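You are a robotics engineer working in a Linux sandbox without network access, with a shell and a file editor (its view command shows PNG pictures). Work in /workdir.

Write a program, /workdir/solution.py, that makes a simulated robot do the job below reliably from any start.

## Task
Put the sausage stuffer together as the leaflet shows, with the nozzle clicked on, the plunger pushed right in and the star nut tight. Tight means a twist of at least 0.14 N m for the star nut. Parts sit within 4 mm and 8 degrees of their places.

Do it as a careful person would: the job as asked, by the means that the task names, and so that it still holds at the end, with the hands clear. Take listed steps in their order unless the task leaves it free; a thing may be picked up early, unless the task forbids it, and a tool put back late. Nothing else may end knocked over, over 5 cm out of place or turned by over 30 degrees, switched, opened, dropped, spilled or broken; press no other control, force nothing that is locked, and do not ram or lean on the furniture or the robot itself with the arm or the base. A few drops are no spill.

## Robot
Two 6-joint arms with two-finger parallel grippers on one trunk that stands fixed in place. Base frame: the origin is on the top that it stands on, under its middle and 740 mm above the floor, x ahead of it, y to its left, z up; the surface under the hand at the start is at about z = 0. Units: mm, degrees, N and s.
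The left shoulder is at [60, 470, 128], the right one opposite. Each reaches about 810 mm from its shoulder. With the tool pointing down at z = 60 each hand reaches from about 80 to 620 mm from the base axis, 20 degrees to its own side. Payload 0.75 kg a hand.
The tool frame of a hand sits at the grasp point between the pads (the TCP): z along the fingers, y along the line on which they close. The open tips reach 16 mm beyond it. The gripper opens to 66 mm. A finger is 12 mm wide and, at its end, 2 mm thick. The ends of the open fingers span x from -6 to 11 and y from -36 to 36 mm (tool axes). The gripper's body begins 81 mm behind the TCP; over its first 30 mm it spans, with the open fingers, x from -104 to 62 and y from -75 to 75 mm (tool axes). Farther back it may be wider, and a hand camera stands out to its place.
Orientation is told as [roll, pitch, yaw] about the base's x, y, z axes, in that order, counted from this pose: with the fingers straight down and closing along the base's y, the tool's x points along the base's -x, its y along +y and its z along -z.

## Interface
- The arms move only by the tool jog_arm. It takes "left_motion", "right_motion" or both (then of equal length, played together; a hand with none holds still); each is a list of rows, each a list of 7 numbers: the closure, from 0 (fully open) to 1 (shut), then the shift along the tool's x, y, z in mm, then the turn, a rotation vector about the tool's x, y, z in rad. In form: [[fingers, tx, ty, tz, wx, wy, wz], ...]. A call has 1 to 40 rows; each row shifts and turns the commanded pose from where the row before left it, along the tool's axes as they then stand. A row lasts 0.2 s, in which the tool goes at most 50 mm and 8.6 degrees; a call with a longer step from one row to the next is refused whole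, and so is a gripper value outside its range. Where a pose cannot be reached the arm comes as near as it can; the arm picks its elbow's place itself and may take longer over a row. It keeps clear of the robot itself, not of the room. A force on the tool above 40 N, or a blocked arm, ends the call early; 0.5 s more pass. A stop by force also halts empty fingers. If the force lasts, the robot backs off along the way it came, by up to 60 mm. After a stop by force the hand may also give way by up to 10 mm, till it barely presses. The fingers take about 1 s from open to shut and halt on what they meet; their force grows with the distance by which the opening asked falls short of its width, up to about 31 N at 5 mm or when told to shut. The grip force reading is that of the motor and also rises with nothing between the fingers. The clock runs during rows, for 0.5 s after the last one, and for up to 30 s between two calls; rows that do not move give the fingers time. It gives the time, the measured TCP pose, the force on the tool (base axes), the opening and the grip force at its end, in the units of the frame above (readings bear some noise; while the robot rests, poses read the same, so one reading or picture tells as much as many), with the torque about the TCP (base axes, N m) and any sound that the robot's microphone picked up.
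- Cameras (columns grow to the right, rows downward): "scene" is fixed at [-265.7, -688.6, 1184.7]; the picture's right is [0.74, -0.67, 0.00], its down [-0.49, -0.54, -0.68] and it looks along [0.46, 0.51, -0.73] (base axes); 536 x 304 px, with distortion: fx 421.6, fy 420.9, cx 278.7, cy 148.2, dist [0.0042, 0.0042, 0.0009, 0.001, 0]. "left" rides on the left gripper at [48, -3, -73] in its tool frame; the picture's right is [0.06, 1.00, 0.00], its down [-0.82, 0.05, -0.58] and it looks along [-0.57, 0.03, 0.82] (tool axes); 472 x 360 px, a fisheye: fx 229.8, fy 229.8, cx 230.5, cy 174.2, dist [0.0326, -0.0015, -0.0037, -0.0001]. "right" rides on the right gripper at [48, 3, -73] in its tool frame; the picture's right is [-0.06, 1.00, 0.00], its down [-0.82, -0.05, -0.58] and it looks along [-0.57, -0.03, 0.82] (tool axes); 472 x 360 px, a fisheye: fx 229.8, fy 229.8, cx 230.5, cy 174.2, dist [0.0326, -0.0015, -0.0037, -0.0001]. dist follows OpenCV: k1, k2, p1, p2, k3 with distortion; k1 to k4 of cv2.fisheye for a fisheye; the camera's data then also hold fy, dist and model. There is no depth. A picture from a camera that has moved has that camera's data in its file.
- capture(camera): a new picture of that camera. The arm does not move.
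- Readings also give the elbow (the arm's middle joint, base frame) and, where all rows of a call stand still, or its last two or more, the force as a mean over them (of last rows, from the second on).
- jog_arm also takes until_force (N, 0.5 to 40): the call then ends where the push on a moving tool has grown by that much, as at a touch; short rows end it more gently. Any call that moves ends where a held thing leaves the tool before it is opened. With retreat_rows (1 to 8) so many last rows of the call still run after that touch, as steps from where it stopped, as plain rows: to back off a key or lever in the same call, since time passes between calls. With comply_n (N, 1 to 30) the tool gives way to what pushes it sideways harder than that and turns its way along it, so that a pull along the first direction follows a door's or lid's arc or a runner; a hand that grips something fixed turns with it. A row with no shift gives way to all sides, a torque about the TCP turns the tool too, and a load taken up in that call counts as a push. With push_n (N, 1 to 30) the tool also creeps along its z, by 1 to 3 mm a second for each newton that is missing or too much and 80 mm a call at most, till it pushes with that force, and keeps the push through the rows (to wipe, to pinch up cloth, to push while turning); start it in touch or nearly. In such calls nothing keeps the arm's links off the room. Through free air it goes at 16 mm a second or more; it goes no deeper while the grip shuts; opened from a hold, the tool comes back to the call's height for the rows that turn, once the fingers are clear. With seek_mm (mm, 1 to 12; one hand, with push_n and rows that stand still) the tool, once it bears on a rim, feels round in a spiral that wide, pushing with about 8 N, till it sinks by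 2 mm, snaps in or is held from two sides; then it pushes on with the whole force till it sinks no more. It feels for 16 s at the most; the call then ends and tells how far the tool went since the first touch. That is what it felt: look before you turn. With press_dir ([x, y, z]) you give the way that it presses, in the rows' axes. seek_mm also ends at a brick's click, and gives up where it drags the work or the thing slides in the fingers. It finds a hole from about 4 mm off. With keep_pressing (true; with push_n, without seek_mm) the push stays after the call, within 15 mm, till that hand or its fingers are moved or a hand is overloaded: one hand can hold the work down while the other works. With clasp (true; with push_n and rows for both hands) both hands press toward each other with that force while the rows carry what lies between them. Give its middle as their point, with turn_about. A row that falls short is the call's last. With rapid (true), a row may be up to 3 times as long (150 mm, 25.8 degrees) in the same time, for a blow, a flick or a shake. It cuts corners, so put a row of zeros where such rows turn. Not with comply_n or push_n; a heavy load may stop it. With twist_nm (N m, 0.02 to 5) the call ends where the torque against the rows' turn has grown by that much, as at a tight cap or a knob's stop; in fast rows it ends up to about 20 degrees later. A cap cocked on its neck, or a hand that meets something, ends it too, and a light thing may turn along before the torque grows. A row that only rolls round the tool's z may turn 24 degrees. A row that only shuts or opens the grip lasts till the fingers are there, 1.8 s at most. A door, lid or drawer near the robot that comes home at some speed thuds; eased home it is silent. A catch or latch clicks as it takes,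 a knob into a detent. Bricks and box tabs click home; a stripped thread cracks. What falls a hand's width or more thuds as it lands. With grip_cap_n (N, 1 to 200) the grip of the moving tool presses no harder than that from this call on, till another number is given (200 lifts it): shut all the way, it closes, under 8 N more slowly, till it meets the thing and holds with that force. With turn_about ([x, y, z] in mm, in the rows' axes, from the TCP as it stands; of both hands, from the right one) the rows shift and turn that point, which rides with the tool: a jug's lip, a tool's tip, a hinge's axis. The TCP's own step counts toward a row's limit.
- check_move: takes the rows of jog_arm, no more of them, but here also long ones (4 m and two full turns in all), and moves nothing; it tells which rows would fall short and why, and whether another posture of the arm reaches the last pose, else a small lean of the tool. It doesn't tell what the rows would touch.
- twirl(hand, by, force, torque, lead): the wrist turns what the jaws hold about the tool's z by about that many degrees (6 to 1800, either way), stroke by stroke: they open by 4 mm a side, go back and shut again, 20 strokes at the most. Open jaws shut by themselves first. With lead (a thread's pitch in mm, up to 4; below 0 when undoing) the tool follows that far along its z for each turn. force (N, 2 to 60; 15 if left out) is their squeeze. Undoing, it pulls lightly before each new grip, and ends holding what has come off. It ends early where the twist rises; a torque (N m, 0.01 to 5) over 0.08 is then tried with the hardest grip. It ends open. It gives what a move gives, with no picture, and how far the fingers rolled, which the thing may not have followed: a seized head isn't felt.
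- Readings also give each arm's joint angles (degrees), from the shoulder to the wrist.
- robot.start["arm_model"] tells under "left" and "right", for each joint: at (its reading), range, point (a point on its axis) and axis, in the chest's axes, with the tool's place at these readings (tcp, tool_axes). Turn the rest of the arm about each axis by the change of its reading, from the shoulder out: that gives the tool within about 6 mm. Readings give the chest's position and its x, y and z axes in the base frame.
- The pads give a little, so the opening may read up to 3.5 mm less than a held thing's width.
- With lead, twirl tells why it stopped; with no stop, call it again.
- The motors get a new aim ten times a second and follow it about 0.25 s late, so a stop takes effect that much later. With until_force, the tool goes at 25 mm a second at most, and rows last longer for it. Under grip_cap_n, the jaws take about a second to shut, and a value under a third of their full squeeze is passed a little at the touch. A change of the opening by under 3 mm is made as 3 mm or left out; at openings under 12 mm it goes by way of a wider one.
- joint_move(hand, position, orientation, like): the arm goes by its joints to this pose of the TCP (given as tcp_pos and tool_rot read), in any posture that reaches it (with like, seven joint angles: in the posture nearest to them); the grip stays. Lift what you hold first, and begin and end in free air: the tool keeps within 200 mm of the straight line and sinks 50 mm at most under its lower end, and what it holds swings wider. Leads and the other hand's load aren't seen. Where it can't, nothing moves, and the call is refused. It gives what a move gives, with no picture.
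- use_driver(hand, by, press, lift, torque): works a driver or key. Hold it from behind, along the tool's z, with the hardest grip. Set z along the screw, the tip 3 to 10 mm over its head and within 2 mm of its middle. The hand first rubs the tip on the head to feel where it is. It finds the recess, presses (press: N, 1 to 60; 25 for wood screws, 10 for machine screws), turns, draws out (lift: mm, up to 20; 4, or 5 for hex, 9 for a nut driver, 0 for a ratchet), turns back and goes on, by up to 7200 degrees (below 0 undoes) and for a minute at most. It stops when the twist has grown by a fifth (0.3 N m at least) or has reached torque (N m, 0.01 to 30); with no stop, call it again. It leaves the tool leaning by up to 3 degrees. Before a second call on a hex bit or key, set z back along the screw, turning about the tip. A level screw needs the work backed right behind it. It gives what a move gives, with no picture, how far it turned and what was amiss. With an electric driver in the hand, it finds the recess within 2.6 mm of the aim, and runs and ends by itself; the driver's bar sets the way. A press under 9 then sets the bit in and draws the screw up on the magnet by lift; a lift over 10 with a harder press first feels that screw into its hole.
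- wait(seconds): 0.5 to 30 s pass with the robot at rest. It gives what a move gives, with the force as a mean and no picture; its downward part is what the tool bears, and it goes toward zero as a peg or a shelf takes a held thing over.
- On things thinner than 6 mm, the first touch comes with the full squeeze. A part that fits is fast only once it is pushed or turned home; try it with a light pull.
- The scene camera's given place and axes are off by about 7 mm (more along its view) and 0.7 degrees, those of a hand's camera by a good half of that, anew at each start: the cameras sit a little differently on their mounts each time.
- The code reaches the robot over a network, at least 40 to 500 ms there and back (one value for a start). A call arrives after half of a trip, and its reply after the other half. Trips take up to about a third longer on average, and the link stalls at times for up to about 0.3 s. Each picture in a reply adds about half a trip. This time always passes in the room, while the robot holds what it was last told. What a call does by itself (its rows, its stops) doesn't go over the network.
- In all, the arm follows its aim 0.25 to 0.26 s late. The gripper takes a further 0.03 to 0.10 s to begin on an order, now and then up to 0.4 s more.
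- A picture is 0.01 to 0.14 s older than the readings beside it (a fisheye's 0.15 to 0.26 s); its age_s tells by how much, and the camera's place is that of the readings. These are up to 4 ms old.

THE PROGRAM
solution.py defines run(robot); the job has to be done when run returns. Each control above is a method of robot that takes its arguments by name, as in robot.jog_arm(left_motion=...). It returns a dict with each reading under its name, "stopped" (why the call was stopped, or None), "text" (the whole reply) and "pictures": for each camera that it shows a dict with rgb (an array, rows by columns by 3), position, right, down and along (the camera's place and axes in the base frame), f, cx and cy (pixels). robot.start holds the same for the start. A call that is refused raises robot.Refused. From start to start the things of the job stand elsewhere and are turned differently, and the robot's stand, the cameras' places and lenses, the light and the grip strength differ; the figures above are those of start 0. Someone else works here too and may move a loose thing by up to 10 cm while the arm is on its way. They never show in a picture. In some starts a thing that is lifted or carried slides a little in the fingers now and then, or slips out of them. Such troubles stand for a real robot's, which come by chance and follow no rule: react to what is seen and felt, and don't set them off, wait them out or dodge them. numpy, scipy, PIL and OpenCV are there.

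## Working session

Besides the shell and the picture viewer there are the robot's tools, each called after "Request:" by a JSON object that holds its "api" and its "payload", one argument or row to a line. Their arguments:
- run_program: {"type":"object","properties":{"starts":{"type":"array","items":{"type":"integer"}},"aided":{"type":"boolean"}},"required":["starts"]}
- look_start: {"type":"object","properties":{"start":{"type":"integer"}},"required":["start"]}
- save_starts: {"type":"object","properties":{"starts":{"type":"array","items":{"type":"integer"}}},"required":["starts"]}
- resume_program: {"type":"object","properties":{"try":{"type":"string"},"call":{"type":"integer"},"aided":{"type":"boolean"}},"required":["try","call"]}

Start 0 reads:
time_s: 0.0
left_tcp_pos: [307.4, 174.3, 251.0]
left_tool_rot: [0.8, 0.6, -0.1]
left_force: [-0.6, 0.1, 0.6]
left_torque: [-0.01, -0.03, -0.02]
left_grip_width: 65.9
left_finger_force: 0.1
left_joint angles: [50.1, 6.0, 0.0, 78.2, 0.0, 96.8, 49.9]
left_elbow: [118.0, 401.0, 420.0]
right_tcp_pos: [340.4, -94.4, 250.0]
right_tool_rot: [-0.8, 0.6, 0.2]
right_force: [0.5, 0.4, 0.1]
right_torque: [-0.02, 0.04, 0.0]
right_grip_width: 65.9
right_finger_force: 0.1
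right_joint angles: [53.2, 25.3, 0.0, 50.1, 0.0, 105.7, 53.0]
right_elbow: [169.0, -324.0, 374.1]
chest position: [-0.0, 0.2, 128.1]
chest axes: [[1.0, 0.0, 0.0], [0.0, 1.0, 0.0], [0.0, 0.0, 1.0]]
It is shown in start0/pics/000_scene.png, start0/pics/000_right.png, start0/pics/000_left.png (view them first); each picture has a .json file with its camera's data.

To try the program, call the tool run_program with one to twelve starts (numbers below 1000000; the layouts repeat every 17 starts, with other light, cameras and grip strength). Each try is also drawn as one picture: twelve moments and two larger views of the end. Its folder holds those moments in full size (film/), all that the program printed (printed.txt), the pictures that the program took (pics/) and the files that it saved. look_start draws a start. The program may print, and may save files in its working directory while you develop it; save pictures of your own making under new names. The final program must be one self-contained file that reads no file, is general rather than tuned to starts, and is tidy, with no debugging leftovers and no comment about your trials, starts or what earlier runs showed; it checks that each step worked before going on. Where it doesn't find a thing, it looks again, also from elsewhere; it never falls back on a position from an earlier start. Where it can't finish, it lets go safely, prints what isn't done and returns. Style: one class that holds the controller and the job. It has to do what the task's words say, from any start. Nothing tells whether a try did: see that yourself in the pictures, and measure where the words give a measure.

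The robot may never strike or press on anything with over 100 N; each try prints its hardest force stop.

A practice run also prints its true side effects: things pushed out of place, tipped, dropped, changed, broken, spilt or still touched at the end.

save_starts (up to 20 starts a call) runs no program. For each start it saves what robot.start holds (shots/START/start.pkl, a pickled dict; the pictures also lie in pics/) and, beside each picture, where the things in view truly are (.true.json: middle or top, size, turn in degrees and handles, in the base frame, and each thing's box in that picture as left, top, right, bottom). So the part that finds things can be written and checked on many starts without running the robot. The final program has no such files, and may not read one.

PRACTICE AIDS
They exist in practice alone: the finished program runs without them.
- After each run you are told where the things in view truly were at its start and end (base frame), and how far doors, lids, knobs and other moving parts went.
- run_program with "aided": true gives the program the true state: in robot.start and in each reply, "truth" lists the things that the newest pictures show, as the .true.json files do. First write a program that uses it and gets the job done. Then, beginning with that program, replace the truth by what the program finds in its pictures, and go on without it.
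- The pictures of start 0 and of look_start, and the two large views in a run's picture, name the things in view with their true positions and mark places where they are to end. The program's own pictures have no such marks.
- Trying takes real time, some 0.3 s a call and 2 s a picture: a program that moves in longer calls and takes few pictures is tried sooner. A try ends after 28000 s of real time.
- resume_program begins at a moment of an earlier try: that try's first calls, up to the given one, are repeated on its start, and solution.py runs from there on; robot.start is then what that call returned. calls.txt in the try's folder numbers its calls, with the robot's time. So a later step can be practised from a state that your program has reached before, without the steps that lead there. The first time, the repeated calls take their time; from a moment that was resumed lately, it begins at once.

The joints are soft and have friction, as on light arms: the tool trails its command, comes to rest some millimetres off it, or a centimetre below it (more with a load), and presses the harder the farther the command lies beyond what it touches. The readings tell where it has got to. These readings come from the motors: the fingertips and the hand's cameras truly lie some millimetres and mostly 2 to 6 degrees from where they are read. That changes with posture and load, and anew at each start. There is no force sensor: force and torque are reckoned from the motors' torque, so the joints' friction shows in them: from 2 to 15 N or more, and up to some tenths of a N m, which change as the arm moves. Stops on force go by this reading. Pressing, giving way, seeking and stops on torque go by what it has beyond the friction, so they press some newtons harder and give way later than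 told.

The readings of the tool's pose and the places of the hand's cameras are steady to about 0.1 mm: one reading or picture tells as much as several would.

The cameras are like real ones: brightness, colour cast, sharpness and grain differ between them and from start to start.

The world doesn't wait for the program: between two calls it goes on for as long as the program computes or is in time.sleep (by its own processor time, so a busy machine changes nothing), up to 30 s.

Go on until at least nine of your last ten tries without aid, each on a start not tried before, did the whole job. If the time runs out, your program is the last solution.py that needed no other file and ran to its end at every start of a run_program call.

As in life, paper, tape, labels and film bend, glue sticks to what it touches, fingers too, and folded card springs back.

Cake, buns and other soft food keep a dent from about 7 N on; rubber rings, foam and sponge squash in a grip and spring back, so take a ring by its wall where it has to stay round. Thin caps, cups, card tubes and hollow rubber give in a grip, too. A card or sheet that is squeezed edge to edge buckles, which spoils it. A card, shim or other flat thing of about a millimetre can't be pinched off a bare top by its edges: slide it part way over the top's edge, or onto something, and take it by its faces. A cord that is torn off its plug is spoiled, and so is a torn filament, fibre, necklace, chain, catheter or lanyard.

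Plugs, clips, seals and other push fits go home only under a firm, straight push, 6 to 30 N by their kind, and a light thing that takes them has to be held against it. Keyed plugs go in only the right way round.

```bash
cd /workdir; ls -laR . | head -60; nproc; free -g; python3 -V
```

```text
.:
total 16
drwxr-xr-x  4 agent agent 4096 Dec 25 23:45 .
drwxr-xr-x 22 root  root  4096 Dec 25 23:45 ..
drwxr-xr-x  2 agent agent 4096 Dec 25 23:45 pics
drwxr-xr-x  3 agent agent 4096 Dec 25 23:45 start0

./pics:
total 8
drwxr-xr-x 2 agent agent 4096 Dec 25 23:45 .
drwxr-xr-x 4 agent agent 4096 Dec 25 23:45 ..

./start0:
total 12
drwxr-xr-x 3 agent agent 4096 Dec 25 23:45 .
drwxr-xr-x 4 agent agent 4096 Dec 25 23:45 ..
drwxr-xr-x 2 agent agent 4096 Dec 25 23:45 pics

./start0/pics:
total 736
drwxr-xr-x 2 agent agent   4096 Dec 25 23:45 .
drwxr-xr-x 3 agent agent   4096 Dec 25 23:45 ..
-rw-r--r-- 1 agent agent    272 Jan  1  1970 000_left.json
-rw-r--r-- 1 agent agent 251733 Jan  1  1970 000_left.png
-rw-r--r-- 1 agent agent    272 Jan  1  1970 000_right.json
-rw-r--r-- 1 agent agent 213034 Jan  1  1970 000_right.png
-rw-r--r-- 1 agent agent    268 Jan  1  1970 000_scene.json
-rw-r--r-- 1 agent agent 261089 Jan  1  1970 000_scene.png
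2
               total        used        free      shared  buff/cache   available
Mem:               3           0           3           0           0           3
Swap:              0           0           0
Python 3.13.15
```

View /workdir/start0/pics/000_scene.png

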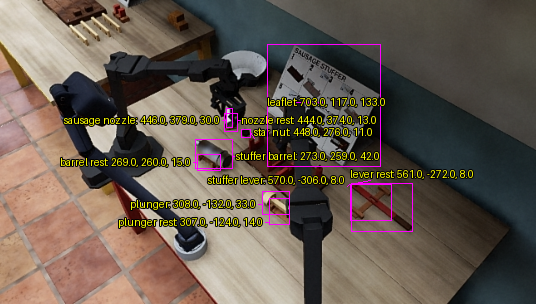

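View /workdir/start0/pics/000_right.png

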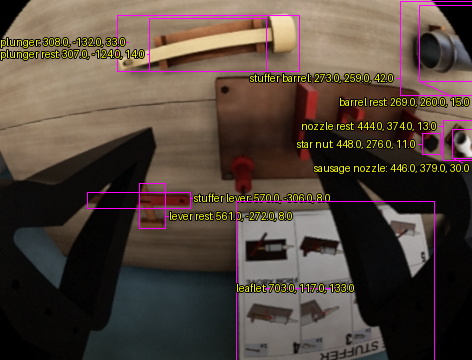

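View /workdir/start0/pics/000_left.png

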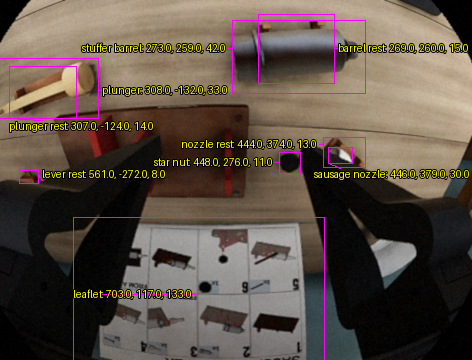

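Request:
{"api": "save_starts", "payload": {
  "starts": [0,1,2,3,4,5,6,7,8,9,10,11,12,13,14,15,16]
}}

```text
shots/0: start.pkl, pics/000_scene.true.json, pics/000_right.true.json, pics/000_left.true.json
shots/1: start.pkl, pics/000_scene.true.json, pics/000_right.true.json, pics/000_left.true.json
shots/2: start.pkl, pics/000_scene.true.json, pics/000_right.true.json, pics/000_left.true.json
shots/3: start.pkl, pics/000_scene.true.json, pics/000_right.true.json, pics/000_left.true.json
shots/4: start.pkl, pics/000_scene.true.json, pics/000_right.true.json, pics/000_left.true.json
shots/5: start.pkl, pics/000_scene.true.json, pics/000_right.true.json, pics/000_left.true.json
shots/6: start.pkl, pics/000_scene.true.json, pics/000_right.true.json, pics/000_left.true.json
shots/7: start.pkl, pics/000_scene.true.json, pics/000_right.true.json, pics/000_left.true.json
shots/8: start.pkl, pics/000_scene.true.json, pics/000_right.true.json, pics/000_left.true.json
shots/9: start.pkl, pics/000_scene.true.json, pics/000_right.true.json, pics/000_left.true.json
shots/10: start.pkl, pics/000_scene.true.json, pics/000_right.true.json, pics/000_left.true.json
shots/11: start.pkl, pics/000_scene.true.json, pics/000_right.true.json, pics/000_left.true.json
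shots/12: start.pkl, pics/000_scene.true.json, pics/000_right.true.json, pics/000_left.true.json
shots/13: start.pkl, pics/000_scene.true.json, pics/000_right.true.json, pics/000_left.true.json
shots/14: start.pkl, pics/000_scene.true.json, pics/000_right.true.json, pics/000_left.true.json
shots/15: start.pkl, pics/000_scene.true.json, pics/000_right.true.json, pics/000_left.true.json
shots/16: start.pkl, pics/000_scene.true.json, pics/000_right.true.json, pics/000_left.true.json
```

```bash
cd /workdir; cat start0/pics/*.json; pip list 2>/dev/null
```

```text
{"position": [260.8, 170.5, 325.0], "right": [-0.0567, 0.9983, 0.0161], "down": [0.823, 0.0377, 0.5668], "along": [0.5652, 0.0454, -0.8237], "f": 229.8, "cx": 230.5, "cy": 174.2, "fy": 229.8, "dist": [0.0326, -0.0015, -0.0037, -0.0001], "model": "fisheye", "age_s": 0.181}{"position": [292.1, -91.0, 323.5], "right": [0.0571, 0.9983, -0.013], "down": [0.8229, -0.0398, 0.5668], "along": [0.5653, -0.043, -0.8237], "f": 229.8, "cx": 230.5, "cy": 174.2, "fy": 229.8, "dist": [0.0326, -0.0015, -0.0037, -0.0001], "model": "fisheye", "age_s": 0.25}{"position": [-265.7, -688.6, 1184.7], "right": [0.7405, -0.672, 0.0], "down": [-0.49, -0.54, -0.6843], "along": [0.4599, 0.5067, -0.7292], "f": 421.6, "cx": 278.7, "cy": 148.2, "fy": 420.9, "dist": [0.0042, 0.0042, 0.0009, 0.001, 0], "model": "radial", "age_s": 0.05}
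```

```bash
cd /workdir; ls -R shots/0 pics; cat shots/0/pics/*.true.json; python3 -c "
import pickle
d=pickle.load(open('shots/0/start.pkl','rb'))
for k,v in d.items():
    if k=='pictures':
        for c,p in v.items():
            print(c,{a:(b if a!='rgb' else b.shape) for a,b in p.items()})
    else: print(k,':',v)
"; python3 -c "
import cv2,scipy,numpy,PIL
print(cv2.__version__,scipy.__version__,numpy.__version__,PIL.__version__)"; python3 -c "import matplotlib"; which gcc g++ cc
```

```text
pics:

shots/0:
pics
start.pkl

shots/0/pics:
000_left.json
000_left.png
000_left.true.json
000_right.json
000_right.png
000_right.true.json
000_scene.json
000_scene.png
000_scene.true.json
{"time_s": 0.0, "things": [{"name": "stuffer barrel", "centre": [273.0, 259.0, 42.0], "size": [66.0, 66.0, 156.0], "yaw": 10.0, "tilt": 90, "foot_top_z": [5.0, 79.0], "box": [232, 20, 365, 93]}, {"name": "plunger", "centre": [308.0, -132.0, 33.0], "size": [216.0, 48.0, 50.0], "yaw": -83.0, "tilt": 0, "foot_top_z": [8.0, 58.0], "box": [-6, 58, 98, 118]}, {"name": "stuffer lever", "centre": [570.0, -306.0, 8.0], "size": [249.0, 24.0, 14.0], "yaw": -90.0, "tilt": 0, "foot_top_z": [0.0, 16.0]}, {"name": "sausage nozzle", "centre": [446.0, 379.0, 30.0], "size": [34.0, 34.0, 85.0], "yaw": -141.0, "tilt": 90, "foot_top_z": [13.0, 47.0], "box": [328, 147, 352, 163]}, {"name": "star nut", "centre": [448.0, 276.0, 11.0], "size": [32.0, 32.0, 22.0], "yaw": 154.0, "tilt": 0, "foot_top_z": [0.0, 22.0], "box": [279, 152, 300, 173]}, {"name": "plunger rest", "centre": [307.0, -124.0, 14.0], "size": [140.0, 44.0, 29.0], "yaw": -83.0, "tilt": 0, "foot_top_z": [0.0, 29.0], "box": [9, 66, 76, 118]}, {"name": "barrel rest", "centre": [269.0, 260.0, 15.0], "size": [100.0, 70.0, 31.0], "yaw": -80.0, "tilt": 0,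 "foot_top_z": [0.0, 31.0], "box": [258, 14, 334, 83]}, {"name": "nozzle rest", "centre": [444.0, 374.0, 13.0], "size": [80.0, 48.0, 27.0], "yaw": -121.0, "tilt": 0, "foot_top_z": [0.0, 27.0], "box": [323, 137, 365, 167]}, {"name": "lever rest", "centre": [561.0, -272.0, 8.0], "size": [180.0, 50.0, 16.0], "yaw": 180.0, "tilt": 0, "foot_top_z": [0.0, 16.0], "box": [19, 170, 38, 183]}, {"name": "leaflet", "centre": [703.0, 117.0, 133.0], "size": [420.0, 193.0, 265.0], "yaw": -89.0, "tilt": 0, "foot_top_z": [0.0, 265.0], "box": [73, 217, 324, 368]}]}{"time_s": 0.0, "things": [{"name": "stuffer barrel", "centre": [273.0, 259.0, 42.0], "size": [66.0, 66.0, 156.0], "yaw": 10.0, "tilt": 90, "foot_top_z": [5.0, 79.0], "box": [400, 1, 492, 95]}, {"name": "plunger", "centre": [308.0, -132.0, 33.0], "size": [216.0, 48.0, 50.0], "yaw": -83.0, "tilt": 0, "foot_top_z": [8.0, 58.0], "box": [117, 15, 299, 71]}, {"name": "stuffer lever", "centre": [570.0, -306.0, 8.0], "size": [249.0, 24.0, 14.0], "yaw": -90.0, "tilt": 0, "foot_top_z": [0.0, 16.0], "box": [87, 192, 190, 208]}, {"name": "sausage nozzle", "centre": [446.0, 379.0, 30.0], "size": [34.0, 34.0, 85.0], "yaw": -141.0, "tilt": 90, "foot_top_z": [13.0, 47.0], "box": [452, 129, 473, 158]}, {"name": "star nut", "centre": [448.0, 276.0, 11.0], "size": [32.0, 32.0, 22.0], "yaw": 154.0, "tilt": 0, "foot_top_z": [0.0, 22.0], "box": [422, 133, 440, 154]}, {"name": "plunger rest", "centre": [307.0, -124.0, 14.0], "size": [140.0, 44.0, 29.0], "yaw": -83.0, "tilt": 0, "foot_top_z": [0.0, 29.0], "box": [149, 18, 266, 71]}, {"name": "barrel rest", "centre": [269.0, 260.0, 15.0], "size": [100.0, 70.0, 31.0], "yaw": -80.0, "tilt": 0, "foot_top_z": [0.0, 31.0], "box": [419, 5, 485, 81]}, {"name": "nozzle rest", "centre": [444.0, 374.0, 13.0], "size":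 [80.0, 48.0, 27.0], "yaw": -121.0, "tilt": 0, "foot_top_z": [0.0, 27.0], "box": [443, 120, 474, 160]}, {"name": "lever rest", "centre": [561.0, -272.0, 8.0], "size": [180.0, 50.0, 16.0], "yaw": 180.0, "tilt": 0, "foot_top_z": [0.0, 16.0], "box": [139, 183, 165, 228]}, {"name": "leaflet", "centre": [703.0, 117.0, 133.0], "size": [420.0, 193.0, 265.0], "yaw": -89.0, "tilt": 0, "foot_top_z": [0.0, 265.0], "box": [236, 201, 434, 374]}]}{"time_s": 0.0, "things": [{"name": "stuffer barrel", "centre": [273.0, 259.0, 42.0], "size": [66.0, 66.0, 156.0], "yaw": 10.0, "tilt": 90, "foot_top_z": [5.0, 79.0], "box": [195, 139, 232, 168]}, {"name": "plunger", "centre": [308.0, -132.0, 33.0], "size": [216.0, 48.0, 50.0], "yaw": -83.0, "tilt": 0, "foot_top_z": [8.0, 58.0], "box": [262, 191, 289, 214]}, {"name": "stuffer lever", "centre": [570.0, -306.0, 8.0], "size": [249.0, 24.0, 14.0], "yaw": -90.0, "tilt": 0, "foot_top_z": [0.0, 16.0], "box": [351, 183, 412, 231]}, {"name": "sausage nozzle", "centre": [446.0, 379.0, 30.0], "size": [34.0, 34.0, 85.0], "yaw": -141.0, "tilt": 90, "foot_top_z": [13.0, 47.0], "box": [226, 108, 232, 127]}, {"name": "star nut", "centre": [448.0, 276.0, 11.0], "size": [32.0, 32.0, 22.0], "yaw": 154.0, "tilt": 0, "foot_top_z": [0.0, 22.0], "box": [241, 129, 250, 137]}, {"name": "plunger rest", "centre": [307.0, -124.0, 14.0], "size": [140.0, 44.0, 29.0], "yaw": -83.0, "tilt": 0, "foot_top_z": [0.0, 29.0], "box": [269, 198, 289, 224]}, {"name": "barrel rest", "centre": [269.0, 260.0, 15.0], "size": [100.0, 70.0, 31.0], "yaw": -80.0, "tilt": 0, "foot_top_z": [0.0, 31.0], "box": [197, 154, 220, 170]}, {"name": "nozzle rest", "centre": [444.0, 374.0, 13.0], "size": [80.0, 48.0, 27.0], "yaw": -121.0, "tilt": 0, "foot_top_z": [0.0, 27.0], "box": [224, 113, 237, 131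]}, {"name": "lever rest", "centre": [561.0, -272.0, 8.0], "size": [180.0, 50.0, 16.0], "yaw": 180.0, "tilt": 0, "foot_top_z": [0.0, 16.0], "box": [350, 184, 391, 220]}, {"name": "leaflet", "centre": [703.0, 117.0, 133.0], "size": [420.0, 193.0, 265.0], "yaw": -89.0, "tilt": 0, "foot_top_z": [0.0, 265.0], "box": [267, 44, 380, 166]}]}stopped : None
text : time_s: 0.0
left_tcp_pos: [307.4, 174.3, 251.0]
left_tool_rot: [0.8, 0.6, -0.1]
left_force: [-0.6, 0.1, 0.6]
left_torque: [-0.01, -0.03, -0.02]
left_grip_width: 65.9
left_finger_force: 0.1
left_joint angles: [50.1, 6.0, 0.0, 78.2, 0.0, 96.8, 49.9]
left_elbow: [118.0, 401.0, 420.0]
right_tcp_pos: [340.4, -94.4, 250.0]
right_tool_rot: [-0.8, 0.6, 0.2]
right_force: [0.5, 0.4, 0.1]
right_torque: [-0.02, 0.04, 0.0]
right_grip_width: 65.9
right_finger_force: 0.1
right_joint angles: [53.2, 25.3, 0.0, 50.1, 0.0, 105.7, 53.0]
right_elbow: [169.0, -324.0, 374.1]
chest position: [-0.0, 0.2, 128.1]
chest axes: [[1.0, 0.0, 0.0], [0.0, 1.0, 0.0], [0.0, 0.0, 1.0]]
time_s : 0.0
left_tcp_pos : [307.4, 174.3, 251.0]
left_tool_rot : [0.8, 0.6, -0.1]
left_force : [-0.6, 0.1, 0.6]
left_torque : [-0.01, -0.03, -0.02]
left_grip_width : 65.9
left_finger_force : 0.1
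left_joint angles : [50.1, 6.0, 0.0, 78.2, 0.0, 96.8, 49.9]
left_elbow : [118.0, 401.0, 420.0]
right_tcp_pos : [340.4, -94.4, 250.0]
right_tool_rot : [-0.8, 0.6, 0.2]
right_force : [0.5, 0.4, 0.1]
right_torque : [-0.02, 0.04, 0.0]
right_grip_width : 65.9
right_finger_force : 0.1
right_joint angles : [53.2, 25.3, 0.0, 50.1, 0.0, 105.7, 53.0]
right_elbow : [169.0, -324.0, 374.1]
chest position : [-0.0, 0.2, 128.1]
chest axes : [[1.0, 0.0, 0.0], [0.0, 1.0, 0.0], [0.0, 0.0, 1.0]]
scene {'position': array([-265.7, -688.6, 1184.7]), 'right': array([ 0.7405, -0.672 ,  0.    ]), 'down': array([-0.49  , -0.54  , -0.6843]), 'along': array([ 0.4599,  0.5067, -0.7292]), 'f': 421.6, 'cx': 278.7, 'cy': 148.2, 'fy': 420.9, 'dist': array([0.0042, 0.0042, 0.0009, 0.001 , 0.    ]), 'model': 'radial', 'age_s': 0.05, 'rgb': (304, 536, 3)}
right {'position': array([292.1, -91. , 323.5]), 'right': array([ 0.0571,  0.9983, -0.013 ]), 'down': array([ 0.8229, -0.0398,  0.5668]), 'along': array([ 0.5653, -0.043 , -0.8237]), 'f': 229.8, 'cx': 230.5, 'cy': 174.2, 'fy': 229.8, 'dist': array([ 0.0326, -0.0015, -0.0037, -0.0001]), 'model': 'fisheye', 'age_s': 0.25, 'rgb': (360, 472, 3)}
left {'position': array([260.8, 170.5, 325. ]), 'right': array([-0.0567,  0.9983,  0.0161]), 'down': array([0.823 , 0.0377, 0.5668]), 'along': array([ 0.5652,  0.0454, -0.8237]), 'f': 229.8, 'cx': 230.5, 'cy': 174.2, 'fy': 229.8, 'dist': array([ 0.0326, -0.0015, -0.0037, -0.0001]), 'model': 'fisheye', 'age_s': 0.181, 'rgb': (360, 472, 3)}
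arm_model : {'left': {'at': [50.11, 5.97, 0.0, 78.21, -0.03, 96.82, 49.92], 'range': [[-175.0, 175.0], [-104.0, 70.0], [0.0, 0.0], [2.0, 178.0], [-175.0, 175.0], [-105.0, 126.0], [-175.0, 175.0]], 'point': [[60.0, 470.0, -48.0], [60.0, 470.0, 0.0], [60.0, 470.0, 0.0], [118.0, 400.6, 292.2], [245.6, 247.9, 312.5], [309.4, 171.6, 322.6], [308.3, 173.0, 217.9]], 'axis': [[0.0, 0.0, -1.0], [0.7673, 0.6413, 0.0], [0.0, 0.0, 0.0], [0.7673, 0.6413, 0.0], [-0.638, 0.7633, -0.1013], [0.7673, 0.6413, 0.0005], [0.0108, -0.0137, 0.9998]], 'slides': [False, False, False, False, False, False, False], 'tcp': [307.3, 174.4, 122.9], 'tool_axes': [[-0.9999, 0.0025, 0.01], [0.0026, 0.9999, 0.0137], [-0.01, 0.0137, -0.9999]]}, 'right': {'at': [53.25, 25.29, 0.0, 50.07, 0.0, 105.66, 53.02], 'range': [[-175.0, 175.0], [-104.0, 70.0], [0.0, 0.0], [2.0, 178.0], [-175.0, 175.0], [-105.0, 126.0], [-175.0, 175.0]], 'point': [[60.0, -470.0, -48.0], [60.0, -470.0, 0.0], [60.0, -470.0, 0.0], [168.9, -324.2, 245.8], [284.7, -169.1, 296.4], [342.6, -91.6, 321.7], [341.5, -93.1, 216.9]], 'axis': [[0.0, 0.0, 1.0], [-0.8012, 0.5983, 0.0], [0.0, 0.0, 0.0], [-0.8012, 0.5983, 0.0], [0.5789, 0.7752, 0.2528], [-0.8013, 0.5983, 0.0], [-0.0107, -0.0142, -0.9998]], 'slides': [False, False, False, False, False, False, False], 'tcp': [340.5, -94.4, 122.0], 'tool_axes': [[-0.9999, -0.0031, 0.0099], [-0.0033, 0.9999, -0.0142], [-0.0099, -0.0142, -0.9999]]}}
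4.12.0 1.16.1 2.3.5 12.3.0Traceback (most recent call last):
  File "<string>", line 1, in <module>
    import matplotlib
ModuleNotFoundError: No module named 'matplotlib'
which: no gcc in (/usr/local/sbin:/usr/local/bin:/usr/sbin:/usr/bin:/sbin:/bin)
which: no g++ in (/usr/local/sbin:/usr/local/bin:/usr/sbin:/usr/bin:/sbin:/bin)
which: no cc in (/usr/local/sbin:/usr/local/bin:/usr/sbin:/usr/bin:/sbin:/bin)
```

```bash
cd /workdir; mkdir -p tmp; cat > tmp/mont.py <<'E'
import sys,cv2,numpy as np
def mont(files,out,cols=2,scale=1.0,gamma=1.0):
    ims=[cv2.imread(f) if isinstance(f,str) else f for f in files]
    ims=[cv2.resize(i,None,fx=scale,fy=scale,interpolation=cv2.INTER_CUBIC) for i in ims]
    h=max(i.shape[0] for i in ims); w=max(i.shape[1] for i in ims)
    rows=(len(ims)+cols-1)//cols
    M=np.zeros((rows*h,cols*w,3),np.uint8)
    for k,i in enumerate(ims):
        M[k//cols*h:k//cols*h+i.shape[0],k%cols*w:k%cols*w+i.shape[1]]=i
    if gamma!=1: M=(255*(M/255.)**gamma).astype(np.uint8)
    cv2.imwrite(out,M)
if __name__=='__main__':
    mont(sys.argv[5:],sys.argv[1],int(sys.argv[2]),float(sys.argv[3]),float(sys.argv[4]))
E
python3 tmp/mont.py tmp/a.png 1 3 0.75 shots/0/pics/000_scene.png
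python3 tmp/mont.py tmp/b.png 2 2 0.7 shots/0/pics/000_left.png shots/0/pics/000_right.png
python3 tmp/mont.py tmp/c.png 3 1 0.8 shots/{1,2,3,4,5,6,7,8,9,10,11,12}/pics/000_scene.png
```

```text
(no output)
```

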